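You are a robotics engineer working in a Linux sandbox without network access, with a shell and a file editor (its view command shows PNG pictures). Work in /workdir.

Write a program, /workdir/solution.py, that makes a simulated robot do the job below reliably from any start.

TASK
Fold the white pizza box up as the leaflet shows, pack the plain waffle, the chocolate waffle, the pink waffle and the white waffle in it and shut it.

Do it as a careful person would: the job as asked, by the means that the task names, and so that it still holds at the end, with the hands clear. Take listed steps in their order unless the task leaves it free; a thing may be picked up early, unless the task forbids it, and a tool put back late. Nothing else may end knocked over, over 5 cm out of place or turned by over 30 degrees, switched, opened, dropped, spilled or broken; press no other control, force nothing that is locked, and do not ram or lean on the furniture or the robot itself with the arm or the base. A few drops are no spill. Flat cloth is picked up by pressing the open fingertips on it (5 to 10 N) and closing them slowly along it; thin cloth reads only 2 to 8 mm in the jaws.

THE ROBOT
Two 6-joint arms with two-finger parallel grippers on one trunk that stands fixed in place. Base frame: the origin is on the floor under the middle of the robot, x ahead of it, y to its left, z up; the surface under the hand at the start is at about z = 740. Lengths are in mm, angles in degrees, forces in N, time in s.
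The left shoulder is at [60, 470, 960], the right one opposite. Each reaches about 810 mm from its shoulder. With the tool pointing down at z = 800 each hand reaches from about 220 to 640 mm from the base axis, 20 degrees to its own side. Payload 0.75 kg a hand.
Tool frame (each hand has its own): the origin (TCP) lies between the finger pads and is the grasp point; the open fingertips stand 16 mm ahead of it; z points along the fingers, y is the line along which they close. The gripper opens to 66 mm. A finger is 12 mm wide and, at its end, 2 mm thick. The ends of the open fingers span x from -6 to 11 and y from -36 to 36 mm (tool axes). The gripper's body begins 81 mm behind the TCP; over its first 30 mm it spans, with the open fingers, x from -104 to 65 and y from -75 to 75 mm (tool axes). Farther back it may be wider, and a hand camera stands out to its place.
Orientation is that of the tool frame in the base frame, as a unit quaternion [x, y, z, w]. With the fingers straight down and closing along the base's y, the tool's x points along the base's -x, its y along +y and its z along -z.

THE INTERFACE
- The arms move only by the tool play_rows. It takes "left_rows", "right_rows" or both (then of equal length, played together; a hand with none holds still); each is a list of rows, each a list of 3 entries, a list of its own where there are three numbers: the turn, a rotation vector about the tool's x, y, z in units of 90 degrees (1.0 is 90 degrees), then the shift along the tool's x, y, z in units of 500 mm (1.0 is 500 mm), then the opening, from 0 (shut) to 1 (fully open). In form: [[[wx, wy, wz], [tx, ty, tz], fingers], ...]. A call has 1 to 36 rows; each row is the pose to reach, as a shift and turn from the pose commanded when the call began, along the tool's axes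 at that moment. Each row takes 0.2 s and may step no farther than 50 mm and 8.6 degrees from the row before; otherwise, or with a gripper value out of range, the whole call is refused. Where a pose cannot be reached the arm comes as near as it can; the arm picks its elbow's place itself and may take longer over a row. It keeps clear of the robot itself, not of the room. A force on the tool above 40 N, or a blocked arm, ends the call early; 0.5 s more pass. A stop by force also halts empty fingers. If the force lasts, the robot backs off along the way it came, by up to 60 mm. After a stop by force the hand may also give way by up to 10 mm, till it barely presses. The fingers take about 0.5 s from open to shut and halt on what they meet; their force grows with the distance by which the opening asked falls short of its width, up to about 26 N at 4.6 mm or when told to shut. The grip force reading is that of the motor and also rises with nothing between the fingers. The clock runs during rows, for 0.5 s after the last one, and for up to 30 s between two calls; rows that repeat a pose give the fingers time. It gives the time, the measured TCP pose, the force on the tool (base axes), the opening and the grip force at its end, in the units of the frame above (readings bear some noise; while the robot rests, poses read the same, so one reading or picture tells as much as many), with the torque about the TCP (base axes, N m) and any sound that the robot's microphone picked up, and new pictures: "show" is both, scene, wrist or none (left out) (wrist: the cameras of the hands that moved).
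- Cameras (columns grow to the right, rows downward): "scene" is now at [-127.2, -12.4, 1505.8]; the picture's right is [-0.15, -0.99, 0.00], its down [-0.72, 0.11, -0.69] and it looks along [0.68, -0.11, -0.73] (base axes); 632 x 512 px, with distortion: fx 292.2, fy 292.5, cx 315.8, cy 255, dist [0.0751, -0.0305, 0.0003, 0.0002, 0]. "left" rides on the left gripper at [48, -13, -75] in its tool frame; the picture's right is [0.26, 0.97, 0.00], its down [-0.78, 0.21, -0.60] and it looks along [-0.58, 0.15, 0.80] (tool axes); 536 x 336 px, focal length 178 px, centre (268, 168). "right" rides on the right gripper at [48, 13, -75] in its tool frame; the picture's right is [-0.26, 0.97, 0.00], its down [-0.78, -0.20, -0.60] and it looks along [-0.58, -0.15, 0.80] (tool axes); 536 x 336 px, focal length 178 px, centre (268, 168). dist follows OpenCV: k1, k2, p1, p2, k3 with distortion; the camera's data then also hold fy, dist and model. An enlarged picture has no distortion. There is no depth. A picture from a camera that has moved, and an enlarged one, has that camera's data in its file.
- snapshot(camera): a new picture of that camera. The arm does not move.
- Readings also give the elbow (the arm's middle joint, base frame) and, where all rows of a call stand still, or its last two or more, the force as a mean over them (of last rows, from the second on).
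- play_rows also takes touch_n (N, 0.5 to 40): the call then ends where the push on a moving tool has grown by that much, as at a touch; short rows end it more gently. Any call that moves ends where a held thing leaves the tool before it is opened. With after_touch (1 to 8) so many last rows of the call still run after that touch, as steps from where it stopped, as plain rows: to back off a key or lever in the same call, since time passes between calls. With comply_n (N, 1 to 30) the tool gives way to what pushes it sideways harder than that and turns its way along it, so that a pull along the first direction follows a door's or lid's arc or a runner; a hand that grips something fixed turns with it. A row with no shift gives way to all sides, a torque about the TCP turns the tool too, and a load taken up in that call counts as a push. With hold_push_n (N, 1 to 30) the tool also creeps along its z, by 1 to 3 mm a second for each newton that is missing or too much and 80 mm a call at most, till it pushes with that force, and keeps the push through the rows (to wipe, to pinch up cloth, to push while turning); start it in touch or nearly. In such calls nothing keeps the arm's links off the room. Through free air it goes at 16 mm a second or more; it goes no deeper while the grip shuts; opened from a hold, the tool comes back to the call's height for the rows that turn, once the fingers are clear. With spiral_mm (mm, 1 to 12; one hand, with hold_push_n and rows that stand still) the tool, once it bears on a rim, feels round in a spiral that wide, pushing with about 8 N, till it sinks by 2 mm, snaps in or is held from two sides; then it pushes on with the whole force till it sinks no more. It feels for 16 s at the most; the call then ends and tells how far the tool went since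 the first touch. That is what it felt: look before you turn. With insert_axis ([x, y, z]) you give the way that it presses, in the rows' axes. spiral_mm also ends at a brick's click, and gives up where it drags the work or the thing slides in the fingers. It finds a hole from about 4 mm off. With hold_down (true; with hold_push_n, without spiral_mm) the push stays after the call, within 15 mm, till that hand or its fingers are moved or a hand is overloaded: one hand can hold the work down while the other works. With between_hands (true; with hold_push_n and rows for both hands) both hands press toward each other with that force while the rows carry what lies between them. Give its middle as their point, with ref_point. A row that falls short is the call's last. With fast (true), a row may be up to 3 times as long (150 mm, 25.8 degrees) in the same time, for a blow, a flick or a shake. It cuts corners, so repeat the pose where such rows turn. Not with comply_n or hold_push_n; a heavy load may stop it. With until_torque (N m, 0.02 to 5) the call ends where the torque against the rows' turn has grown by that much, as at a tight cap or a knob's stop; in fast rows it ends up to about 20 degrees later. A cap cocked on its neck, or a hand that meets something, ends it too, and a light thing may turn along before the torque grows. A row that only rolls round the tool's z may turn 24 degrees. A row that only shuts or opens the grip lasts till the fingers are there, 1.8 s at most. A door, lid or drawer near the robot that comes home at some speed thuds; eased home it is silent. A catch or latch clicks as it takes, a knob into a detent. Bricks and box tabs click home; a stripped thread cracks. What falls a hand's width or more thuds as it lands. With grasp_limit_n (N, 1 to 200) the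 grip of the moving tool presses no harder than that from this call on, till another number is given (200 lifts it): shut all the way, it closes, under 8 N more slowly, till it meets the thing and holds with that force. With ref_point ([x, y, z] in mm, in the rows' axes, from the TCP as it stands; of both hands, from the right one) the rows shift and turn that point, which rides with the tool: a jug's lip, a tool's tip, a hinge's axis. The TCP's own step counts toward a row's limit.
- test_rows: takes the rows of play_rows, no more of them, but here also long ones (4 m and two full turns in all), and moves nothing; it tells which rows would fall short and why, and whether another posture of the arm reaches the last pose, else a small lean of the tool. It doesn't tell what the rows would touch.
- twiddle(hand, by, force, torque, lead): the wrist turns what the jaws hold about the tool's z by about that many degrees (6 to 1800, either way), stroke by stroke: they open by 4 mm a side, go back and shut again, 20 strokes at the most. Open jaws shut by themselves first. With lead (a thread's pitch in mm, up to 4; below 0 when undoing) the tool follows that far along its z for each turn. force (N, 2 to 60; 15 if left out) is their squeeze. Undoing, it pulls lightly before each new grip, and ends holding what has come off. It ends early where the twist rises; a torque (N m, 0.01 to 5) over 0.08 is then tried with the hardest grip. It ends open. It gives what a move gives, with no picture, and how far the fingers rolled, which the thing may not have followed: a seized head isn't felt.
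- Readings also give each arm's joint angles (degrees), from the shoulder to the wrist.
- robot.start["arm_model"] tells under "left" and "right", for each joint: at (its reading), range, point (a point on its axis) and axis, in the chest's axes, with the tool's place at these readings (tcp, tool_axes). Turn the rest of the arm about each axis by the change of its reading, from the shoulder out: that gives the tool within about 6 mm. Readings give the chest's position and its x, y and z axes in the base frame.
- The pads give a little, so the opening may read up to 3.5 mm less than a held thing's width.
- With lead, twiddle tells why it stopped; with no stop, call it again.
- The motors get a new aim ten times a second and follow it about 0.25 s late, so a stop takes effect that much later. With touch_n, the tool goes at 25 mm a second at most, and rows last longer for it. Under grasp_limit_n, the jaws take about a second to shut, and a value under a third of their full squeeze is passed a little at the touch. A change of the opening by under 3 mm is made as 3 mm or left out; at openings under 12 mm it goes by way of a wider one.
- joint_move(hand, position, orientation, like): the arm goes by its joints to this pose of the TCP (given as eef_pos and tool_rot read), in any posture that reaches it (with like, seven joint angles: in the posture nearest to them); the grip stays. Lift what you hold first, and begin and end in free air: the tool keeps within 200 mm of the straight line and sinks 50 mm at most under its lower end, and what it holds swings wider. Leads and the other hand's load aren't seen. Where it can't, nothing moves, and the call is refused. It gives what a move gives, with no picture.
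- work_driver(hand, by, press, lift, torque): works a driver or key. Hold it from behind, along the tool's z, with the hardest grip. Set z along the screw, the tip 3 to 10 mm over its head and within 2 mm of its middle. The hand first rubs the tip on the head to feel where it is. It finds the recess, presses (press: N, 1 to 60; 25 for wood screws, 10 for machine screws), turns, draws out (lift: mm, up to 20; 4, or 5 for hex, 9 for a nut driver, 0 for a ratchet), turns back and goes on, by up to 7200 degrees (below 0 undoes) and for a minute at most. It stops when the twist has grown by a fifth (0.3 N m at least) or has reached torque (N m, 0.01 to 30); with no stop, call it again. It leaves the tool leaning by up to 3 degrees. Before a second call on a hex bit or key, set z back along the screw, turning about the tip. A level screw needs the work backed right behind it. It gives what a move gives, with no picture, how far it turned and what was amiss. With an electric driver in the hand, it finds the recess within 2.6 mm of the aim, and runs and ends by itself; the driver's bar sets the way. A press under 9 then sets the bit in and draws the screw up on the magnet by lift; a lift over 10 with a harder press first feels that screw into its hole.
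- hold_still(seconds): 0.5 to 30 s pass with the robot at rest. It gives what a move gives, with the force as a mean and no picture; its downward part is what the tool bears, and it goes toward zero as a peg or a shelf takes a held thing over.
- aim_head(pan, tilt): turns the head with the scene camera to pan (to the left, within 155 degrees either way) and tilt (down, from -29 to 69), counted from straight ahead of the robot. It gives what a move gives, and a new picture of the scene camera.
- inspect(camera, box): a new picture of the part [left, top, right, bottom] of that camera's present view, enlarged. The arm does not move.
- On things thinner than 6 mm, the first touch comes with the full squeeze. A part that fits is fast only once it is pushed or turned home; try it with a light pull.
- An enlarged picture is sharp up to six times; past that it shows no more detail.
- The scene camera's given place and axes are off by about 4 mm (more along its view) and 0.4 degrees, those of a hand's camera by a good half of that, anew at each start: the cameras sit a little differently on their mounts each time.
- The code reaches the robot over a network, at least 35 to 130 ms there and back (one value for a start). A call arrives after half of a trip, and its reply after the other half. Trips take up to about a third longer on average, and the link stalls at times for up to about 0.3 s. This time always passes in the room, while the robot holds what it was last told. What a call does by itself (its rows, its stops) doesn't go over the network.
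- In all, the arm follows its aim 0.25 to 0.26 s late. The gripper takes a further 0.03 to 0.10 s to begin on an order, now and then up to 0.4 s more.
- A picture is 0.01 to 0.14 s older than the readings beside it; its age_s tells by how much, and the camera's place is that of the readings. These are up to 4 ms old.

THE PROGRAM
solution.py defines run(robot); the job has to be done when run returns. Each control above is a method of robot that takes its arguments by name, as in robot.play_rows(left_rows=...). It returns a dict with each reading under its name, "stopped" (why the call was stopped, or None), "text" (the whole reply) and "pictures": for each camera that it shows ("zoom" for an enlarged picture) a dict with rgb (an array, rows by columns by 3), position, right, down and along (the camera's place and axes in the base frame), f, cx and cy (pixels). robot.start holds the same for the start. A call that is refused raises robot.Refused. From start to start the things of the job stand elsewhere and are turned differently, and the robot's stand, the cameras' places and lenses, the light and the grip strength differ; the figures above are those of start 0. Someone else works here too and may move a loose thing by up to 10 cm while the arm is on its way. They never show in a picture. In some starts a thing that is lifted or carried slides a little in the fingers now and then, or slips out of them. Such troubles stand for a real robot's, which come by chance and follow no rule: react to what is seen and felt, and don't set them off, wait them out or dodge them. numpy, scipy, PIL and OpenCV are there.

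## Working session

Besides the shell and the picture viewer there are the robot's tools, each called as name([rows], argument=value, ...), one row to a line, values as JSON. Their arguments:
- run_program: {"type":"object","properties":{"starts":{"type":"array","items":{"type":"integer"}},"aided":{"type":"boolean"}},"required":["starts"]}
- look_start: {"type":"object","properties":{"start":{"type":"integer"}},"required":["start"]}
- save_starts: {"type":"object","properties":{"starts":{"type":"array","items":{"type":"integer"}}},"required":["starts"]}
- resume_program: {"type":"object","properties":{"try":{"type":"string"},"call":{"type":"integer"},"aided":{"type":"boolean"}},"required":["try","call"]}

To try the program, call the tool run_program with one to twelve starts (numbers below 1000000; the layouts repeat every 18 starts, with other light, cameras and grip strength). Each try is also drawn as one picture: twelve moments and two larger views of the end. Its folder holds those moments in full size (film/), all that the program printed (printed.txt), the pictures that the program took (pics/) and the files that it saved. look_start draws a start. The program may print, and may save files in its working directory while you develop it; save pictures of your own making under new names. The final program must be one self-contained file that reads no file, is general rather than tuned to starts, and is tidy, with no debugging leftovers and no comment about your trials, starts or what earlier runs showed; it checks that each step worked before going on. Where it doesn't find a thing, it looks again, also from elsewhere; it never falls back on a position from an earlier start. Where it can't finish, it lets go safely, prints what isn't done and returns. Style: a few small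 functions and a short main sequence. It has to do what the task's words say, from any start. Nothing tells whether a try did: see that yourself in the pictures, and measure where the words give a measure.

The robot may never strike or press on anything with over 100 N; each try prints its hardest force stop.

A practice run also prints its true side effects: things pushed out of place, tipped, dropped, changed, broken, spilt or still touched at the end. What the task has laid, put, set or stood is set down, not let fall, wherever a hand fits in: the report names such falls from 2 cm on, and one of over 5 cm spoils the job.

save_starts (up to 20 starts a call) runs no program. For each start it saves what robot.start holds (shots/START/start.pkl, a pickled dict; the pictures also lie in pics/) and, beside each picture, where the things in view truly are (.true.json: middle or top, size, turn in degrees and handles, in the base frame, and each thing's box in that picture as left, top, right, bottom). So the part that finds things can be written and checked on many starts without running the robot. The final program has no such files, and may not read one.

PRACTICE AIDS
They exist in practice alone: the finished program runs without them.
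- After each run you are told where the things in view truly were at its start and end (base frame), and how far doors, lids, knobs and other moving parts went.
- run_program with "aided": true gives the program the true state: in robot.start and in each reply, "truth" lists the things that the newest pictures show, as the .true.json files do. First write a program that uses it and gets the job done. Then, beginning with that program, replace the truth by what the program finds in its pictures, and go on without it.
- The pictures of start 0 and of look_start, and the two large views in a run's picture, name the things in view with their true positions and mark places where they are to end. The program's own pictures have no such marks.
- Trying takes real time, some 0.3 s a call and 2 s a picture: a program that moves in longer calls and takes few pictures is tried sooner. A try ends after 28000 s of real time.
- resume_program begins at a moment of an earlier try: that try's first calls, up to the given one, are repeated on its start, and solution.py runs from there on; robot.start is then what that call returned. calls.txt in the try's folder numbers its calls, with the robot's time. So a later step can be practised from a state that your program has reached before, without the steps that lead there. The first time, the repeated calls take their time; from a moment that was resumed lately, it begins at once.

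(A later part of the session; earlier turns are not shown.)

```bash
cd /workdir; cat src/09_*.py
```

```text
# ---------------------------------------------------------------- folding a panel

# A panel's length; where along its crease it may be pinched, and where pushed; the angles that it is carried through
# and the fingertip's distance from the crease at each; how stiff it is; how long it is held; the least it must keep.
Fold = namedtuple("Fold", "length grips places angles radii strength dwell enough")
FOLDS = {
    "side": Fold(50.5, (0, 30, -30, 55, -55), (45, -45), (5, 9, 48, 90, 150), (59, 46, 42, 41, 38), 1, 10, 77),
    "ear": Fold(None, (), (0,), (-70, -38, 90, 155), (49, 49, 45, 44), 0.4, 0.5, 75),
    "front": Fold(55, (), (0, 30, -30), (5, 9, 48, 86), (72, 48, 44, 42), 1.4, 3, None),
    "liner": Fold(48, (0,), (), (), (), None, None, None),
    "wing": Fold(42, (0, 15, -15), (0, 20, -20), (5, 9, 48, 90, 170), (51, 37, 33, 32, 32), 1, 2, 86),
    "flap": Fold(41, (0, 15, -15), (0, 20, -20), (5, 9, 48, 90, 122), (50, 36, 32, 32, 31), 1, 2, 56),
}
FLOOR_SPOTS = [(0, 30, 0), (0, -30, 0), (0, 62, 0), (0, -62, 0), (40, 50, 0), (-40, 50, 0), (40, -50, 0), (-40, -50, 0)]
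LID_SPOTS = [(0, 200, 0), (0, 170, 0), (30, 200, 0), (-30, 200, 0)]
# the hand's tilt, with its outer finger just clear of the table; its grip; its push inward, which keeps that finger on the edge
PINCHES = [(-2.4, 15, 5), (-2.4, 17, 8), (-2.7, 13, 6)]


def fold_of(name):
    return FOLDS[name.split()[-1]]


def pinching(box, name, along, lean, finger, tilt, inset, width, clear=0):
    """The pose of a hand whose inner fingertip stands just inside a panel's crease."""
    crease, out, _ = box.crease(name, along)
    R = turn(np.cross(out, UP), tilt) @ turn(out, lean) @ attitude(-UP, finger * out)
    return crease - inset * out + (CARD / 2 + clear + droop(R)) * UP - R @ fingertip(-finger, width), R


def plan_pinch(rig, box, name, tried=0):
    """The cost, the arm and its stance for a pinch; after misses other places along the crease are preferred."""
    fold, card, wide = fold_of(name), box.rims(), min(fold_of(name).length + 17, OPEN)

    def cost(arm, along, lean, finger):
        poses = [(*pinching(box, name, along, lean, finger, tilt, 5, wide), wide) for tilt in (-3, 15, 30, 38, 46)]
        rank = (fold.grips.index(along) - tried // 2) % len(fold.grips)
        return abs(lean - (0, 10, -10, 0)[tried // 3]) + 3 * rank + awkwardness(arm, poses, card, room=25)
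    return cheapest((cost(*choice), *choice) for choice in product(rig.arms, fold.grips, range(-30, 31, 5), (-1, 1)))


def pinch_up(rig, box, name, tried):
    """One fingertip pins the card just inside a flat panel's crease, the other meets the panel's edge and takes it up.

    Tells whether the edge stayed on the finger to the end.
    """
    arm, *stance = feasible(plan_pinch(rig, box, name, tried))
    level, squeeze, shove = PINCHES[tried % 3]
    if box.folds[name] > 5 and tried % 4 < 3:
        level = -1
    length, inward = fold_of(name).length, -shove * box.crease(name)[1]
    wide = min(length + 17, OPEN)
    inset = wide - length - 5.5
    hand = lambda tilt, width, clear=0: pinching(box, name, *stance, tilt, inset, width, clear)
    come_down(rig, arm, *hand(level, wide), wide)
    press(rig, arm, 24)
    down = arm.aim[3]
    rig.move(arm, (*hand(level, length + inset - 3), length + inset - 3, down + inward))
    rig.grip(arm, 0, squeeze)
    if arm.width < length - 2:
        raise Trouble("the finger has missed the edge")
    push = lambda tilt: down * np.interp(tilt, (25, 46), (1, 0.6)) + inward * np.interp(tilt, (8, 20), (1, 0))
    tilts = np.r_[level + 2, level + 5, np.linspace(7, np.clip(51 - box.folds[name], 36, 46), 9)]
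    with suppress(Slip):
        rig.move(arm, *[(*hand(tilt, arm.width - tilt / 10), 0, push(tilt)) for tilt in tilts], pace=45)
    (p, R), held = arm.pose(), length - 9 < arm.width < length + 5
    rig.move(arm, (p, R, arm.width + 1, FREE), (p + 4 * UP,), (p + 10 * UP, R, wide), hand(0, wide, 14), pace=12, grasp_limit_n=200)
    rise(rig, arm)
    return held


def lift(rig, box, name, least=15):
    """Breaks a flat panel's crease, so that a finger gets under it."""
    held = []

    def act(tried):
        to_station(rig, box, name)
        held.append(pinch_up(rig, box.for_work_on(name), name, tried))
    achieve(rig, box, f"get the {name} off the table", lambda: box.folds[name] > (6 if any(held) else least), act,
            [{name: angle} for angle in range(0, 44, 4)], 10)


def plan_sweep(rig, box, name):
    """The cost of sweeping a panel round, the arm for it with its steps, and the other hand's pose."""
    fold, box = fold_of(name), box.for_work_on(name)
    spots = box.point(LID_SPOTS, "lid") if PANELS[name][0] == "lid" else box.point(FLOOR_SPOTS)
    first = max(fold.angles[0], box.folds[name] - 34) if "ear" in name else fold.angles[0]
    course = np.r_[first, np.linspace(first + 4, fold.angles[-1], int((fold.angles[-1] - first) / 8) + 1)]
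    reach = np.interp(course, fold.angles, fold.radii)
    climb = np.interp(course, (-5, 60), (-7, 8)) * ("ear" in name)    # rubbing upward keeps an ear's corner off the floor
    shove = np.interp(course, (5, 9, 45, 85), (0, 5, 5, 0)) * ("ear" not in name)    # keeps the edge from sliding down the finger

    def option(arm, along):
        crease, out, up = box.crease(name, along)
        spokes = [c * out + s * up for c, s in zip(*polar(course))]
        fronts = [c * up - s * out for c, s in zip(*polar(course))]
        points = [crease + r * spoke - 3.5 * front + z * UP for r, spoke, front, z in zip(reach, spokes, fronts, climb)]
        level = lambda v: unit(v * (1, 1, 0) + 1e-3 * out)
        behind = [[10 * level(-front), level(spoke) * np.interp(angle, (30, 90), (25, 0)) * ("ear" in name)]
                  for angle, spoke, front in zip(course, spokes, fronts)]
        cost, poses = approach(arm, box, points, behind)
        if cost > 200:
            return (cost,)
        more, pinning = pin(rig.other(arm), box, spots, bulk_along(arm, poses))
        pushes = np.array(fronts) * (fold.strength * (1.3 * np.maximum(course, 0) + 29) / reach)[:, None] - np.outer(shove, out)
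        return cost + more + 3 * fold.places.index(along), arm, [(*pose, 0, push) for pose, push in zip(poses, pushes)], pinning
    return cheapest(option(*choice) for choice in product(rig.arms, fold.places))


def sweep(rig, box, name):
    """One hand pins the box, the other comes from behind a panel and carries it well past its place."""
    arm, path, pinning = feasible(plan_sweep(rig, box, name))
    other = rig.other(arm)
    come_down(rig, other, *pinning, 0)
    press(rig, other, 20)
    come_down(rig, arm, *path[0][:2], 0)
    rig.move(arm, path[1], (), pace=4)
    carry(rig, {arm: path[1:]})
    rig.call("hold_still", seconds=fold_of(name).dwell)
    rig.move(arm, *[(p, R, 0, FREE) for p, R, *_ in path[-2:len(path) // 3:-2]], pace=12)
    rise(rig, arm)
    rise(rig, other)


def outcomes(name):
    """How a panel may stand after a sweep, which also bends back the ears that hang on it."""
    ears = riders(name)[1:]
    return [{name: angle} | dict.fromkeys(ears, -bent) for angle in range(-48 * ("ear" in name), 120, 4)
            for bent in range(0, 1 + 48 * bool(ears and angle > 50), 12)]


def fold_in(rig, box, name):
    def act(tried):
        if tried and "ear" not in name:
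            with suppress(Trouble):
                lift(rig, box, name, 13 + 3 * tried)
        to_station(rig, box, name)
        sweep(rig, box, name)
    achieve(rig, box, f"fold the {name}", lambda: box.folds[name] > fold_of(name).enough, act, outcomes(name))


# ---------------------------------------------------------------- the front wall

# steps; y and z of the inner fingertip; the hand's lean and opening; its push, and the slope of the liner that takes it
ROLL = course_of([(0, -189, 5, 34, 0, 0, 20), (2, -177, 7, 35, 0, 0, 20), (5, -165, 26, 40, 0, 0.7, 40),
                  (8, -148, 45, 38, 0, 1.2, 65), (11, -127, 61, 36, 0, 1.7, 90), (14, -105, 70, 35, 0, 2.2, 115),
                  (17, -84, 73, 34, 0, 2.7, 135), (21, -80, 73, 36, 66, 3, 135), (24, -78, 73, 50, 60, 3, 135),
                  (27, -70, 72, 48, 44, 3.5, 140), (30, -59, 68, 43, 40, 4.5, 160), (33, -52, 58, 31, 40, 6, 180),
                  (36, -50, 48, 20, 37, 6.5, 185), (39, -52, 38, 10, 33, 6.5, 185), (42, -55, 28, 3, 29, 7, 175),
                  (45, -59, 20, 0, 24, 7, 165), (48, -62, 13, 0, 20, 4, 160), (54, -72, 12, 0, 8.5, 0, 160)])


def plan_ridge(arm, box, along, other):
    """The cost and the pose of pressing on the front wall, with the fingers' end level and as far as may be across it."""
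    card, ridge = box.rims(), box.point((along, -76, 56.5))
    poses = [tip_at(ridge, leaning(*each)) for each in product(range(0, 360, 6), range(14, 51, 6), (-90, 90))]
    return cheapest((awkwardness(arm, [(p, R), (p + 45 * UP, R)], card, other, 36) + 40 * abs(R[:, 0] @ box.way(X)) + 20 * abs(R[2, 1]), (p, R))
                    for p, R in poses)


def plan_roll(rig, box):
    """The cost of rolling the front wall, the arm for it with its steps, and the other hand's pose on the ridge."""
    def steps(along, aside, finger):
        for y, z, lean, width, push, slope in ROLL:
            R = turn(box.way(Y), aside) @ turn(box.way(X), lean) @ attitude(-UP, finger * box.way(Y))
            tip = box.point((along, y, max(z, CARD + droop(R))))
            yield tip - R @ fingertip(finger, width), R, width, push * box.way(vec(0, *polar(slope)[::-1]))

    def option(along):
        cost, arm, *stance = cheapest((abs(aside) + awkwardness(arm, list(steps(along, aside, finger))[::3]), arm, aside, finger)
                                      for arm, aside, finger in product(rig.arms, range(-30, 31, 10), (-1, 1)))
        if cost > 200:
            return (cost,)
        path = list(steps(along, *stance))
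        more, pressing = plan_ridge(rig.other(arm), box.folded(**LOCKED), -85 * np.sign(along), bulk_along(arm, path[-1:]))
        return cost + more, arm, path, pressing
    return cheapest(map(option, (-22, 22)))


def roll_over(rig, box, arm, path):
    """One finger carries the liner up and over, the other stands the front wall up from outside; they end pinching both."""
    other = rig.other(arm)
    pinning, = feasible(pin(other, box, box.point([(0, 20, 0), (0, 40, 0), (0, 60, 0)]), bulk_along(arm, path)))
    come_down(rig, other, *pinning, 0)
    press(rig, other, 20)
    pinned = other.aim
    come_down(rig, arm, *path[0][:3])
    carry(rig, {arm: path[:-6]}, 8)
    try:
        rig.move(arm, *path[-6:], (None, None, 0), (), pace=12, grasp_limit_n=200)
    except Slip:
        regain(rig, {arm: [path[-1], (None, None, 0), ()], other: [pinned]})
    for _ in range(9):
        if arm.width > 11:    # the liner rubs on the ears, and gives a little with each new grip
            eased = arm.aim[0] + 3 * UP * (arm.lag()[2] < -1)
            regain(rig, {arm: [(eased, None, arm.width + 3), (None, None, 0), (), (), ()], other: [pinned]})
    if not 5 < arm.width < 12.5:
        raise Trouble("the front wall has not rolled over")
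    rise(rig, other)


def click_tabs(rig, box, arm, p, R):
    """The other hand presses on the ridge of the pinched wall, and the pinch is eased until the tabs find their slots."""
    other, inward = rig.other(arm), box.way(Y)
    rig.jump(other, other.above(*other.aim[:2], 30, 80), other.aim[1])
    come_down(rig, other, p + 10 * UP, R, 0, 40)
    for offset in (0.5, -2, 3, -1):
        ridge = p + inward * (offset + (arm.tip() - box.point((0, -76, 0))) @ inward)
        rig.move(other, (ridge + 10 * UP,), (ridge + 6 * UP,), (), pace=3)
        ridge += inward * (other.lag() @ inward)
        rig.move(other, (ridge + 6 * UP,), (ridge + 2 * UP,), pace=2)
        for force in (7, 14, 19, 24):
            rig.move(other, (ridge - force / 10 * UP, None, None, -force * UP), (), pace=2)
            for width in (11, 0) if force > 10 else ():
                if not rig.clicks:
                    rig.grip(arm, width)
            if rig.clicks or other.lag()[2] > 8:
                break
        rig.move(other, (ridge, None, None, FREE), (ridge + 10 * UP,), pace=3)
        if rig.clicks:
            break
    rise(rig, other, 30)


def lock_front(rig, box):
    def ready():
        """Sides that lean out would hold the ears up in the liner's way."""
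        return min(box.folds["left side"], box.folds["right side"]) > 82 and plan_roll(rig, box.folded(floor=0))[0] < 100

    def act(tried):
        rig.clicks, curl = 0, box.folds["front"] + box.folds["ledge"] + box.folds["liner"]
        if curl > 95 and box.folds["front"] < 30:
            return sweep(rig, box, "front")
        if curl < 55 and box.folds["front"] < 8:
            box.folds |= {"ledge": 0, "liner": 0}    # the liner's slope is hard to see, so only a pinch that holds counts
            lift(rig, box, "liner", 90)
        to_station(rig, box, "liner")
        with suppress(Trouble):
            achieve(rig, box, "square the sides", ready, lambda _: tow(rig, box, station(rig, box, "liner")), tries=2)
        flat = box.folded(floor=0)
        arm, path, pressing = feasible(plan_roll(rig, flat))
        roll_over(rig, flat, arm, path)
        if not rig.clicks:
            click_tabs(rig, flat, arm, *pressing)
        rig.move(arm, (None, None, 30) if rig.clicks else (arm.aim[0] - 10 * flat.way(Y), None, OPEN), (), (), (), ())
        rise(rig, arm)
    achieve(rig, box, "lock the front wall", lambda: rig.clicks > 0 and box.locked(), act, [LOCKED] + LOOSE, 7)
```

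```bash
cd /workdir; cat src/04_*.py src/01_*.py
```

```text
# ---------------------------------------------------------------- the arms

FLANGE = np.array([[0, 0, 1.0], [0, 1, 0], [-1, 0, 0]])
STIFFNESS = vec(2.0, 5.5, 4.0, 0.7, 2.7, 0.5) * 1000 * np.radians(1)    # of the joints, N mm per square degree
OPEN = 66.0
FREE = np.zeros(3)


def fingertip(finger=0, width=0.0):
    """The middle of a finger's end in the tool frame; finger is -1 or 1, or 0 for both when shut."""
    return vec(2.5, finger * width / 2, 14.8)


def droop(R):
    """How far the lowest corner of a finger's end lies under that end's middle."""
    return 5 * abs(R[2, 0]) + 1.2 * abs(R[2, 1])


def strides(a, b):
    """How many rows it takes from one pose to another."""
    return int(max(np.linalg.norm(b[0] - a[0]) / 45, np.linalg.norm(spin_of(a[1].T @ b[1])) / 8)) + 1


def between(a, b, t):
    return a[0] + t * (b[0] - a[0]), a[1] @ spin(t * spin_of(a[1].T @ b[1])), b[2]


class Arm:
    """One arm. Its motors' joint angles give the true pose once `error` is known."""

    def __init__(self, name, start):
        self.name = name
        self.side = 1 if name == "right" else -1
        self.shoulder = vec(60, -470 * self.side, 960)
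        self.error = np.zeros(18)    # joint offsets; shift and tilt of the shoulder; shift and turn of the camera
        self.caution = 0    # further room to leave to the robot's body
        self.read(start)
        self.told = self.motor_pose(self.q)
        self.aim = (*self.pose(), self.width, FREE)
        camera, (p, R) = View(start["pictures"][name]), self.told
        self.mount = R.T @ (camera.place - p), R.T @ camera.axes

    def read(self, reply):
        get = lambda key: reply[f"{self.name}_{key}"]
        angles = np.delete(get("joint angles"), 2)
        q = self.motor_joints(vec(*get("eef_pos")), Rotation.from_quat(get("tool_rot")).as_matrix(), angles)
        self.q = angles if q is None else q
        self.force, self.width = vec(*get("ft_force")), min(max(get("gripper_width"), 0), OPEN)

    def motor_pose(self, q):
        upper = turn(UP, self.side * q[0]) @ turn(Y, q[1])
        fore = upper @ turn(Y, q[2] - 90)
        R = fore @ turn(X, self.side * q[3]) @ turn(Y, q[4]) @ turn(X, self.side * q[5]) @ FLANGE
        return self.shoulder + upper @ vec(60, 0, 300) + 300 * fore[:, 0] + 200 * R[:, 2], R

    def motor_joints(self, p, R, like):
        wrist = p - 200 * R[:, 2] - self.shoulder
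        span, upper, fore = np.linalg.norm(wrist), np.hypot(60, 300), 300
        if span > upper + fore - 1:
            return None
        rise = bearing((np.hypot(*wrist[:2]), wrist[2]))
        corner = lambda a, b: np.degrees(np.arccos((a * a + span * span - b * b) / (2 * a * span)))
        lift, pitch = bearing((60, 300)) - rise - corner(upper, fore), corner(fore, upper) - rise
        M = (turn(UP, bearing(wrist)) @ turn(Y, pitch)).T @ R @ FLANGE.T
        bend = np.degrees(np.arccos(np.clip(M[0, 0], -1, 1)))
        twist, roll = self.side * bearing((-M[2, 0], M[1, 0])), self.side * bearing((M[0, 2], M[0, 1]))
        arm = self.side * bearing(wrist), lift, pitch + 90 - lift
        both = vec(*arm, twist, bend, roll), vec(*arm, wrap(twist + 180), -bend, wrap(roll + 180))
        return min(both, key=lambda q: np.abs(q - like)[3:5].sum())

    def pose(self, q=None, error=None):
        """The true pose of the tool at these motor angles."""
        e = self.error if error is None else error
        p, R = self.motor_pose((self.q if q is None else q) + e[:6])
        tilt = spin(e[9:12])
        return self.shoulder + e[6:9] + tilt @ (p - self.shoulder), tilt @ R

    def joints(self, p, R, like=vec(0, 0, 90, 0, 60, 0)):
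        """The motor angles for a true pose, or None where the arm cannot take it."""
        back = spin(self.error[9:12]).T
        q = self.motor_joints(self.shoulder + back @ (p - self.shoulder - self.error[6:9]), back @ R, like)
        if q is None or q[1] - self.error[1] > 69 or q[2] < 20 or q[4] > 122 or np.abs(q[[3, 5]]).max() > 168:
            return None
        return q - self.error[:6]

    def camera(self, view, q=None, error=None):
        """A picture of the hand's camera, seen from where that camera truly is."""
        e = self.error if error is None else error
        p, R = self.pose(q, e)
        return view.seen_from(p + R @ (self.mount[0] + e[12:15]), R @ self.mount[1] @ spin(e[15:]))

    def yielding(self, q):
        """How far each joint sags under the arm's weight, and the play that its friction leaves."""
        fore = turn(Y, q[1] + q[2] - 90)
        hand = 1.025 * (fore @ turn(X, q[3]) @ turn(Y, q[4]))[0, 0]
        elbow = 4.25 * fore[0, 0] + hand
        shoulder = elbow + 7.0 * np.sin(np.radians(q[1] + 11.3))
        return (vec(0, 0.125 * shoulder + 0.042, 0.251 * elbow - 0.572, 0, 0.11 * hand, 0),
                vec(0.122, 0.261 + 0.066 * shoulder, 0.729 - 0.082 * elbow, 0.17, 0.19, 0.156))

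    def levers(self, q):
        """How far the fingertips go for a degree of each joint."""
        tips = np.array([p + R @ fingertip() for p, R in map(self.motor_pose, q + np.eye(7, 6) * 0.1)])
        return (tips[:6] - tips[6]) / 0.1

    def bracing(self, q, push):
        """How far beyond these angles the joints have to be asked for the fingertips to give this push."""
        return self.levers(q) @ push / STIFFNESS if push.any() else 0

    def above(self, p, R, height, inward):
        """A place that high over p and at least that far toward the shoulder, where the hand can be turned so."""
        for back in range(inward, 200, 10):
            place = p + height * UP + back * unit((self.shoulder - p) * (0.6, 1, 0))
            q = self.joints(place, R)
            if q is not None and q[2] > 30:
                return place
        raise Trouble(f"the {self.name} arm cannot reach over {p.round()}")

    def tip(self):
        p, R = self.pose()
        return p + R @ fingertip()

    def lag(self):
        return self.aim[0] + self.aim[1] @ fingertip() - self.tip()

    def lacking(self):
        """The further push that would make up for the fingertips' lag."""
        levers = self.levers(self.q)
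        return np.linalg.solve(levers.T @ (levers / STIFFNESS[:, None]), self.lag())

    def orders(self, steps):
        """The poses to ask of the motors for these true poses: each beyond the joints' sag and play."""
        q = self.q
        sag, play = self.yielding(q)
        asked = self.motor_joints(*self.told, q)
        lead = np.clip((asked + sag - q) / play, -1, 1) if asked is not None else 0
        orders = []
        for p, R, width, push in steps:
            before, q = q, self.joints(p, R, q)
            if q is None:
                raise Trouble(f"the {self.name} arm cannot reach {p.round()}")
            sag, play = self.yielding(q)
            q = q + self.bracing(q, push)
            lead = np.clip(lead + (q - before) / 0.12, -1, 1)
            relief = np.interp(-push[2], (8, 20), (1, 0.5))    # pushing down takes the weight off the gears
            orders.append((*self.motor_pose(q - sag + relief * lead * play), width))
        return orders

    def rows(self, orders):
        p0, R0 = self.told
        return [[(spin_of(R0.T @ R) / 90).tolist(), (R0.T @ (p - p0) / 500).tolist(), width / OPEN] for p, R, width in orders]

    def steps(self, *waypoints, pace=25):
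        """Waypoints (place, orientation, opening, push; None keeps it) cut into steps of `pace` mm at the most."""
        steps, last = [], self.aim
        for waypoint in waypoints:
            goal = [old if new is None else new for old, new in zip(last, (*waypoint, None, None, None, None))]
            swing = spin_of(last[1].T @ goal[1])
            count = int(max(np.linalg.norm(goal[0] - last[0]) / pace, np.linalg.norm(swing) / min(5, pace),
                            np.linalg.norm(goal[3] - last[3]) / 8) + 0.999)
            width = last[2] if last[2] > 0 else min(self.width, goal[2])
            for t in np.arange(1, max(count, 1) + 1) / max(count, 1):
                steps.append((last[0] + t * (goal[0] - last[0]), last[1] @ spin(t * swing),
                              float(width + t * (goal[2] - width)), last[3] + t * (goal[3] - last[3])))
            last = goal
        return steps


class Rig:
    """The robot with its two arms and its head."""

    def __init__(self, robot):
        self.robot = robot
        self.arms = self.left, self.right = Arm("left", robot.start), Arm("right", robot.start)
        self.scene = View(robot.start["pictures"]["scene"])
        self.head_error = np.zeros((2, 3))    # shift and turn of the scene camera, in its own axes
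        self.white = np.ones(3)    # the colour of the card in this light
        self.clear = -np.inf    # the y from which the table is free of waffles
        self.ceiling = TABLE    # the height from which hands pass over the card
        self.clicks = 0

    def other(self, arm):
        return self.left if arm is self.right else self.right

    def call(self, control, **arguments):
        try:
            reply = getattr(self.robot, control)(**arguments)
        except self.robot.Refused as refusal:
            raise Trouble(str(refusal)) from None
        for arm in self.arms if "left_eef_pos" in reply else ():
            arm.read(reply)
        self.clicks += reply.get("heard", "").count("click")
        return reply

    def check(self, reply):
        """After a stop the motors hold the arms where they are."""
        if reply["stopped"] or "out of reach" in reply["text"]:
            for arm in self.arms:
                arm.told, arm.aim = arm.motor_pose(arm.q - arm.yielding(arm.q)[0]), (*arm.pose(), arm.aim[2], FREE)
                arm.caution = min(arm.caution + 4 * ("robot's body" in reply["text"]), 12)
            reason = reply["stopped"] or "a pose is out of reach"
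            raise (Slip if "left the tool" in reason else Trouble)(reason)

    def jump(self, arm, p, R):
        """Goes through free air by the joints."""
        q = arm.joints(p, R)
        if q is None:
            raise Trouble(f"the {arm.name} arm cannot reach {p.round()}")
        told = arm.motor_pose(q - arm.yielding(q)[0])
        reply = self.call("joint_move", hand=arm.name, position=told[0].tolist(),
                          orientation=Rotation.from_matrix(told[1]).as_quat().tolist(), like=np.insert(q, 2, 0).tolist())
        arm.told, arm.aim = told, (p, R, arm.aim[2], FREE)
        self.check(reply)

    def play(self, paths, **options):
        """Plays the steps of one arm or both."""
        length = max(map(len, paths.values()))
        paths = {arm: (path + path[-1:] * length)[:length] for arm, path in paths.items()}
        orders = {arm: [(*arm.told, 0)] + arm.orders(path) for arm, path in paths.items()}
        cuts = [max(strides(*each[k:k + 2]) for each in orders.values()) for k in range(length)]
        ticks = [(k, (n + 1) / count) for k, count in enumerate(cuts) for n in range(count)]
        for first in range(0, len(ticks), 36):
            part = ticks[first:first + 36]
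            asked = {arm: [between(*each[k:k + 2], t) for k, t in part] for arm, each in orders.items()}
            reply = self.call("play_rows", **{arm.name + "_rows": arm.rows(each) for arm, each in asked.items()}, **options)
            for arm, path in paths.items():
                arm.told, arm.aim = asked[arm][-1][:2], path[part[-1][0]]
            self.check(reply)

    def move(self, arm, *waypoints, pace=25, **options):
        self.play({arm: arm.steps(*waypoints, pace=pace)}, **options)

    def grip(self, arm, width, force=200):
        """Moves the fingers alone."""
        reply = self.call("play_rows", **{arm.name + "_rows": [[[0, 0, 0], [0, 0, 0], width / OPEN]] * 2}, grasp_limit_n=force)
        arm.aim = (*arm.aim[:2], width, arm.aim[3])
        self.check(reply)

    def glance(self, arm):
        return arm.camera(View(self.call("snapshot", camera=arm.name)["pictures"][arm.name]))

    def face(self, pan, tilt):
        self.scene = View(self.call("aim_head", pan=pan, tilt=tilt)["pictures"]["scene"])

    def zoom(self, points, margin=8):
        """An enlarged scene picture that holds these points."""
        pixels = self.scene.pixel(np.asarray(points))
        box = np.r_[np.maximum(pixels.min(0) - margin, 0), np.minimum(pixels.max(0) + margin, self.scene.size)]
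        view = View(self.call("inspect", camera="scene", box=[int(v) for v in box])["pictures"]["zoom"])
        return view.nudged((self.head_error @ self.scene.axes.T).ravel())
"""Folds the pizza box as its leaflet shows, packs the four waffles and shuts the lid.

Lengths are in mm, angles in degrees, forces in N. The box frame has its origin on the table under the
middle of the box's floor, x across the box and y from the front wall toward the lid.
"""
import copy
from collections import namedtuple
from contextlib import suppress
from itertools import chain, product, repeat

import cv2
import numpy as np
from scipy.ndimage import gaussian_filter, map_coordinates
from scipy.optimize import least_squares
from scipy.spatial.transform import Rotation

TABLE = 740.0
CARD = 3.0
PLATFORM = np.array([180.0, 833.0])    # the front and the top of the robot's own body
X, Y, UP = np.eye(3)


class Trouble(Exception):
    """A step that could not be finished."""


class Slip(Trouble):
    """What lay between the fingers has left them."""


# ---------------------------------------------------------------- geometry

def vec(*values):
    return np.array(values, float)


def unit(v):
    return np.asarray(v, float) / np.linalg.norm(v, axis=-1, keepdims=True)


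def capped(v, most):
    return v * min(1, most / (np.linalg.norm(v) + 1e-9))


def spin(degrees):
    return Rotation.from_rotvec(degrees, degrees=True).as_matrix()


def spin_of(R):
    return Rotation.from_matrix(R).as_rotvec(degrees=True)


def turn(axis, degrees):
    (x, y, z), c, s = axis, np.cos(np.radians(degrees)), np.sin(np.radians(degrees))
    return c * np.eye(3) + s * np.array([[0, -z, y], [z, 0, -x], [-y, x, 0]]) + (1 - c) * np.outer(axis, axis)


def wrap(degrees):
    return (degrees + 180) % 360 - 180


def polar(degrees):
    return np.cos(np.radians(degrees)), np.sin(np.radians(degrees))


def bearing(v):
    return np.degrees(np.arctan2(v[1], v[0]))


def attitude(along, closing):
    """The tool orientation whose fingers point `along` and close as nearly as may be along `closing`."""
    z = unit(along)
    y = unit(closing - np.dot(closing, z) * z)
    return np.column_stack([np.cross(y, z), y, z])


def leaning(toward, lean, roll=0):
    """Fingers leaning from straight down toward a bearing, closing across it but for the roll."""
    return turn(UP, toward) @ turn(Y, 180 - lean) @ turn(UP, roll)


def course_of(table):
    """A table whose first column counts steps, filled in step by step."""
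    table = np.array(table, float)
    return np.column_stack([np.interp(np.arange(table[-1, 0] + 1), table[:, 0], part) for part in table.T[1:]])
```

```bash
cd /workdir; cat src/10_*.py src/11_*.py src/12_*.py
```

```text
# ---------------------------------------------------------------- raising and shutting the lid

# steps; back wall, lid; the fingertip's distance from the lid's crease
RAISE = course_of([(0, 14, 8, 118), (2, 25, 14, 118), (6, 42, 24, 118), (9, 60, 24, 90), (13, 88, 20, 70)])
LOWER = course_of([(0, 14, 0, 118), (3, 32, 0, 118), (6, 44, 24, 118), (9, 58, 26, 85), (12, 72, 28, 60), (15, 89, 35, 62),
                   (20, 90, 65, 62)])
# steps; lid, flap; the lean of the hand; its opening
TUCK = course_of([(0, 64, 45, 35, 38), (3, 66, 76, 35, 38), (9, 69, 108, 35, 38), (12, 73, 114, 35, 37), (18, 79, 110, 35, 36),
                  (21, 80, 70, 22, 44), (24, 85, 42, 14, 49), (27, 92, 22, 10, 52)])
AJAR = [{"back": back, "lid": lid} for back in range(0, 91, 6) for lid in range(0, 96, 8) if lid < back + 16]
SHUT = {"back": 88, "lid": 92, "flap": 88}


def hands_at(rig, box):
    """The arm on the side of the front wall, and the arm behind the lid."""
    return rig.arms if box.way(Y)[1] < 0 else rig.arms[::-1]


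def from_behind(arm, box, course):
    """The poses in which shut fingertips push the back wall and the lid through a course."""
    def poses(aside, roll):
        for back, lid, reach in course:
            c, s = polar(max(back + lid, 60))
            point = Box(box.pose, back=back, lid=lid).point((0, 277.2, -1.5), "lid") - (147.9 - reach) * box.way(vec(0, c, s))
            yield tip_at(point, turn(box.way(Y), aside) @ leaning(box.pose[2] - 90, 46, roll))
    return list(poses(*easiest(product(range(-30, 31, 10), (-90, 90)),
                               lambda *c: abs(c[0]) / 2 + awkwardness(arm, list(poses(*c))[::2]))))


def swing_up(rig, box):
    """One hand tips the tray by its front wall, so that the other gets under the lid and swings it up."""
    holder, arm = hands_at(rig, box)
    grip = lambda aside, finger: (box.point((0, -76, 40)), turn(box.way(Y), aside) @ attitude(-UP, finger * box.way(Y)))
    p, R = grip(*easiest(product(range(-30, 31, 10), (-1, 1)), lambda *c: abs(c[0]) + awkwardness(holder, [grip(*c)])))
    path = from_behind(arm, box, RAISE)
    come_down(rig, holder, p, R, 40)
    rig.grip(holder, 0)
    if not 5 < holder.width < 12:
        raise Trouble("the front wall is not between the fingers")
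    come_down(rig, arm, path[0][0] + 80 * box.way(Y), path[0][1], 0)
    edge, tilt = box.point((0, -80.5, 0)), turn(box.way(X), 17)
    rig.move(holder, (edge + tilt @ (p - edge) + 2 * UP, tilt @ R), (), pace=3)
    rig.move(arm, path[0], (), pace=12)
    rig.move(holder, (p, R, None, -4 * UP), (), pace=3)
    rig.move(arm, *path, pace=14)
    rig.move(arm, *path[:5:-1], (path[3][0] + 80 * box.way(Y),), pace=20)
    rise(rig, arm)
    rig.move(holder, (None, None, None, FREE))
    rig.grip(holder, 30)
    rise(rig, holder)


def raise_lid(rig, box):
    achieve(rig, box, "raise the back wall", lambda: box.folds["back"] > 22, lambda _: swing_up(rig, box), AJAR)


def tuck_lid(rig, box):
    """One hand lowers the lid and then backs the box, while the other tucks the flap in behind the front wall."""
    front, rear = hands_at(rig, box)

    def tucking(aside, finger):
        for lid, flap, lean, width in TUCK:
            stage = Box(box.pose, back=88, lid=lid, flap=flap)
            R = turn(box.way(Y), aside) @ turn(box.way(X), lean) @ attitude(-UP, -finger * box.way(Y))
            push = stage.way(UP, "flap") * 0.13 * max(flap - 60, 0) * (lean == 35)
            yield stage.point((0, 302.2, -0.5), "flap") - R @ fingertip(finger, width), R, width, push
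    stance = easiest(product(range(-30, 31, 10), (-1, 1)), lambda *c: abs(c[0]) + awkwardness(front, list(tucking(*c))[::3]))
    tuck = list(tucking(*stance))
    lower = from_behind(rear, box, LOWER[int(np.clip((box.folds["back"] - 18) / 6, 0, 2)):])
    come_down(rig, front, *tip_at(box.point((0, -76.5, 54.5)), tuck[0][1]), 0)
    press(rig, front, 5)
    come_down(rig, rear, lower[0][0] + 50 * box.way(Y), lower[0][1], 0, 80)
    rig.move(rear, lower[0], pace=14)
    carry(rig, {rear: [(*pose, 0, FREE) for pose in lower]}, 4)
    rig.move(front, (None, None, None, FREE), (front.aim[0] + box.way(vec(0, -40, 25)),),
             (tuck[0][0] + box.way(vec(0, -30, 15)), None, tuck[0][2]), tuck[0], pace=15)
    carry(rig, {front: tuck[:4]})
    stop, R = tip_at(box.point((0, 83, 38)), lower[-1][1])
    rig.move(rear, (tip_at(box.point((0, 45, 95)), R)[0], None, None, FREE), (stop + box.way(vec(0, 20, 35)),),
             (stop + 14 * box.way(Y),), (stop,), (), pace=10)
    carry(rig, {front: tuck[3:], rear: [(stop, R, 0, -box.way(Y) * (push @ box.way(Y))) for *_, push in tuck[3:]]})
    rig.move(rear, (stop + 25 * box.way(Y), None, None, FREE))
    rise(rig, rear)
    rise(rig, front)


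# ---------------------------------------------------------------- finding and packing the waffles

WAFFLE = vec(76, 52, 21)
BOARD = TABLE + 10
KINDS = ("plain", "chocolate", "pink", "white")
BERTHS = [(44, 38), (-44, 38), (44, -26), (-44, -26)]


def grid_pattern(yaw, cell):
    """A waffle's top from above: its ribs count for it and its pockets against it."""
    span = np.arange(-46, 46 + cell / 2, cell)
    u, v, _ = np.moveaxis(np.stack(np.broadcast_arrays(span[:, None], span, 0), -1) @ turn(UP, yaw), -1, 0)
    top = (np.abs(u) < 37) & (np.abs(v) < 25)
    pattern = -np.clip(3 * np.minimum(np.cos(2 * np.pi * u / 14.3), np.cos(2 * np.pi * v / 15.8)) + 0.8, -1, 1)
    return ((pattern - pattern[top].mean()) * top).astype(np.float32)


def kind_of(colour):
    red, green, blue = colour
    if red < 0.4:
        return "chocolate"
    return "plain" if blue < 0.6 * green else "pink" if green < 0.8 * red else "white"


def waffles_in(view, middle, reach, z, cell=2.0, yaws=np.arange(0, 180, 4)):
    """The waffles whose tops lie at height z within reach of a point: (match, pose, colour), the best first."""
    xs, ys = (np.arange(c - r - 46, c + r + 46 + cell / 2, cell) for c, r in zip(middle, reach))
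    rgb = view.from_above(xs, ys, z).astype(np.float32)
    light = np.log(rgb.sum(2) + 20)
    light -= cv2.GaussianBlur(light, (0, 0), 7 / cell)
    light /= np.sqrt(cv2.GaussianBlur(light ** 2, (0, 0), 7 / cell) + 0.08 ** 2)
    patterns = [grid_pattern(yaw, cell) for yaw in yaws]
    scores = np.array([cv2.matchTemplate(light, each / np.abs(each).sum(), cv2.TM_CCORR) for each in patterns])
    best, half, found = scores.max(0), len(patterns[0]) // 2, []
    while len(found) < len(KINDS) and best.max() > 0.25:
        row, column = np.unravel_index(best.argmax(), best.shape)
        k = scores[:, row, column].argmax()
        ribs = rgb[row:row + 2 * half + 1, column:column + 2 * half + 1][patterns[k] > 0.3]
        found.append((best.max(), vec(xs[row + half], ys[column + half], yaws[k]), np.median(ribs, 0)))
        cv2.circle(best, (int(column), int(row)), int(45 / cell), 0, -1)
    return found


def find_waffles(rig):
    """The poses of the waffles, in the order of the task."""
    park(rig)
    for viewpoint in [None] + VIEWPOINTS[::-1]:
        if viewpoint:
            rig.face(*viewpoint)
        view = rig.zoom([(x, y, BOARD) for x in (220, 820) for y in (-430, 30)], 0)
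        found = [each for each in waffles_in(view, (520, -200), (300, 230), BOARD + 17) if each[0] > 0.55]
        if len(found) == len(KINDS):
            break
    return [pose for _, pose, _ in sorted(found, key=lambda each: KINDS.index(kind_of(each[2] / rig.white)))]


def waffles_show(rig, box):
    found = waffles_in(rig.zoom(box.rims(), 30), box.pose[:2], (90, 90), TABLE + CARD + 17)
    return any(match > 0.55 for match, *_ in found)


def sight_waffle(rig, arm, pose, tops, reach, least):
    """The waffle's pose and the height of its top as the hand's camera sees them, or None if it is not there."""
    view, yaws = rig.glance(arm), pose[2] + np.arange(-8, 9)
    seen = [(*found[:2], top) for top in tops for found in waffles_in(view, pose[:2], (reach, reach), top - 2.5, 1.0, yaws)[:1]]
    match, pose, top = max(seen, key=lambda each: each[0], default=(0, None, None))
    return (pose, top) if match > least else None


def over_waffle(pose, top, hand):
    """The pose in which a hand, turned so against the waffle, has its fingertips halfway down the waffle's sides."""
    R = turn(UP, pose[2]) @ hand
    return vec(*pose[:2], top - 11) - R @ fingertip(), R


def plan_packing(arm, box, pose, berths):
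    """The cost of packing a waffle, how the hand is to be turned against it, and the pose and the top that it is to get."""
    card, top = box.rims(), TABLE + CARD + WAFFLE[2] + 1.5
    hands = [turn(X, tilt) @ turn(Y, lean) @ attitude(-UP, finger * Y)
             for tilt, lean, finger in product(range(-16, 17, 4), range(-20, 21, 10), (-1, 1))]

    def picking(hand):
        p, R = over_waffle(pose, BOARD + WAFFLE[2], hand)
        return (awkwardness(arm, [(p - 6 * UP, R), (p + 35 * UP, R)], card)
                + 200 * abs(hand[1, 2]) + 50 * abs(hand[0, 2]) + 10 * (R[1, 0] > 0))

    def putting(hand, k, flip):
        goal = vec(*box.point((*berths[k], 0))[:2], box.pose[2] + flip)
        p, R = over_waffle(goal, top, hand)
        outward = max(0, -R[:, 2] @ box.way(Y) * np.sign(berths[k][1]))
        return awkwardness(arm, [(p, R), (p + 7 * unit(p - arm.shoulder), R)], card) + 300 * outward + 25 * k, goal
    return cheapest((first + second, hand, goal, top) for hand, first in zip(hands, map(picking, hands))
                    for second, goal in (putting(hand, *choice) for choice in product(range(len(berths)), (0, 180))))


def draw_nearer(rig, pose, depth):
    """Draws a waffle that lies too far off toward the arm, with the fingertips resting lightly on it."""
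    arm, top = rig.right, vec(*pose[:2], BOARD + WAFFLE[2])
    inward = unit((arm.shoulder - top) * (1, 1, 0))
    R = leaning(bearing(-inward), 42)
    p, _ = tip_at(top + 14 * inward + (droop(R) - depth) * UP, R)
    come_down(rig, arm, p, R, 0)
    rig.move(arm, (p + 10 * inward,), pace=3)
    rig.move(arm, (p + 110 * inward,), pace=8)
    rise(rig, arm)


def take_waffle(rig, arm, pose, hand):
    """Shuts the fingers on a waffle, too lightly to dent it; gives the hand's pose."""
    p, R = over_waffle(pose, BOARD + WAFFLE[2], hand)
    rig.jump(arm, arm.above(p, R, 90, 0), R)
    rig.move(arm, (None, None, OPEN), (p + 35 * UP,), (), (), pace=10)
    seen = sight_waffle(rig, arm, pose, BOARD + WAFFLE[2] + np.arange(-16, 9, 2), 22, 0.7)
    if seen is None:
        raise Trouble("the waffle is not where it was seen")
    p, R = over_waffle(*seen, hand)
    rig.move(arm, (p + 22 * UP, R), (p + 3 * UP,), pace=6)
    rig.move(arm, (p,), (), pace=2)
    rig.grip(arm, 0, 3)
    rig.call("hold_still", seconds=1)
    if not 36 < arm.width < 58:
        raise Trouble("the waffle is not between the fingers")
    return p, R


def set_down(rig, arm, p, R):
    rig.move(arm, (vec(*p[:2], arm.aim[0][2]), R), (p + 4 * UP,), pace=8)
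    rig.move(arm, (p,), (), pace=2)
    rig.grip(arm, 58)
    rig.move(arm, (p + 15 * UP,), pace=5)
    rise(rig, arm)


def pack_one(rig, pose, hand, goal, top):
    """Carries a waffle to a berth in the box, or back to its place if the berth proves out of reach."""
    arm = rig.right
    p, R = take_waffle(rig, arm, pose, hand)
    put, level = over_waffle(goal, top, hand)
    lifted = arm.above(p, R, put[2] + 62 - p[2], 0)
    rig.move(arm, (p + 6 * UP,), (lifted,), (put + 62 * UP, level), (), pace=15)
    seen = sight_waffle(rig, arm, goal, [top + 62], 10, 0.45)
    if seen is not None:
        put[:2] -= (seen[0] - goal)[:2]
    if arm.joints(put, level) is None:
        rig.move(arm, (lifted, R), (p + 35 * UP,), pace=15)
        put, level = p, R
    set_down(rig, arm, put, level)


def pack(rig, box):
    waffles, depths = [], chain((3, 5.5, 8, 10.5), repeat(13))

    def where(pose):
        return (box.frame()[0].T @ vec(*(pose - box.pose)[:2], 0))[:2]

    def outside(pose):
        return (np.abs(where(pose)) > (85, 60)).any()

    def lies_in(pose, berth):
        return np.linalg.norm(where(pose) - berth) < 18

    def packed():
        waffles[:] = find_waffles(rig)
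        return len(waffles) == len(KINDS) and not any(map(outside, waffles))

    def next_one(_):
        free = [berth for berth in BERTHS if not any(lies_in(pose, berth) for pose in waffles)]
        loose = [pose for pose in waffles if not any(lies_in(pose, berth) for berth in BERTHS)]
        for pose in sorted(loose, key=outside):
            cost, *plan = plan_packing(rig.right, box, pose, free)
            if cost < 200:
                return pack_one(rig, pose, *plan)
        for pose in sorted(filter(outside, waffles), key=lambda pose: pose[0])[:1]:
            draw_nearer(rig, pose, next(depths))
    achieve(rig, box, "pack all the waffles", packed, next_one, tries=14)


# ---------------------------------------------------------------- the job

def fold_tray(rig, box):
    """The sides, the four ears and the front wall."""
    hands = sorted(("left", "right"), key=lambda hand: plan_pinch(rig, box, f"{hand} side")[0]
                   + plan_sweep(rig, box, f"{hand} side")[0])
    for hand in hands:
        lift(rig, box, f"{hand} side")
        fold_in(rig, box, f"{hand} side")
    for hand, end in product(hands[::-1], ("front", "back")):
        fold_in(rig, box, f"{hand} {end} ear")
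    lock_front(rig, box)


def fold_lid(rig, box):
    """The back wall with the lid, then the wings and the flap, whose creases are broken while the lid still lies flat."""
    far, near = ("right wing", "left wing") if lid_is_left(box) else ("left wing", "right wing")
    for name in near, far, "flap":
        lift(rig, box, name)
    raise_lid(rig, box)
    for name in near, far, "flap":
        fold_in(rig, box, name)


def turn_to_waffles(rig, box):
    """Stands the box beside the waffles with its lid away from them and its front wall still locked."""
    for _ in range(3):
        lock_front(rig, box)
        if not lid_is_left(box):
            for goal in vec(*box.pose, 0), vec(345, 110, 270, 0), vec(345, 70, 0, 0):
                bring(rig, box, goal)
        bring(rig, box, vec(PACKING[0], max(PACKING[1], rig.clear + 95), 0, 0))
        if box.locked():
            return
    raise Trouble("the front wall does not stay locked")


def shut(rig, box):
    ajar = [guess | {"flap": box.folds["flap"]} for guess in AJAR]

    def seems_shut():
        return box.folds["back"] > 80 and box.folds["back"] + box.folds["lid"] > 177

    def done():
        if seems_shut() and waffles_show(rig, box):
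            look(rig, box, [guess for guess in ajar if guess["back"] < 70])
        return seems_shut()

    def act(_):
        tuck_lid(rig, box)
        box.folds |= SHUT
    achieve(rig, box, "shut the lid", done, act, ajar + [SHUT])


def run(robot):
    rig, undone = Rig(robot), ["folding the tray", "folding the lid", "packing the waffles", "shutting the box"]
    try:
        box = set_up(rig)
        rig.clear = max([pose[1] + 68 for pose in find_waffles(rig) if pose[0] < 570], default=-np.inf)
        fold_tray(rig, box)
        undone.pop(0)
        fold_lid(rig, box)
        undone.pop(0)
        turn_to_waffles(rig, box)
        pack(rig, box)
        undone.pop(0)
        shut(rig, box)
    except Trouble as trouble:
        let_go(rig)
        print(f"Stopped: {trouble}. Not done: {', '.join(undone)}.")
```

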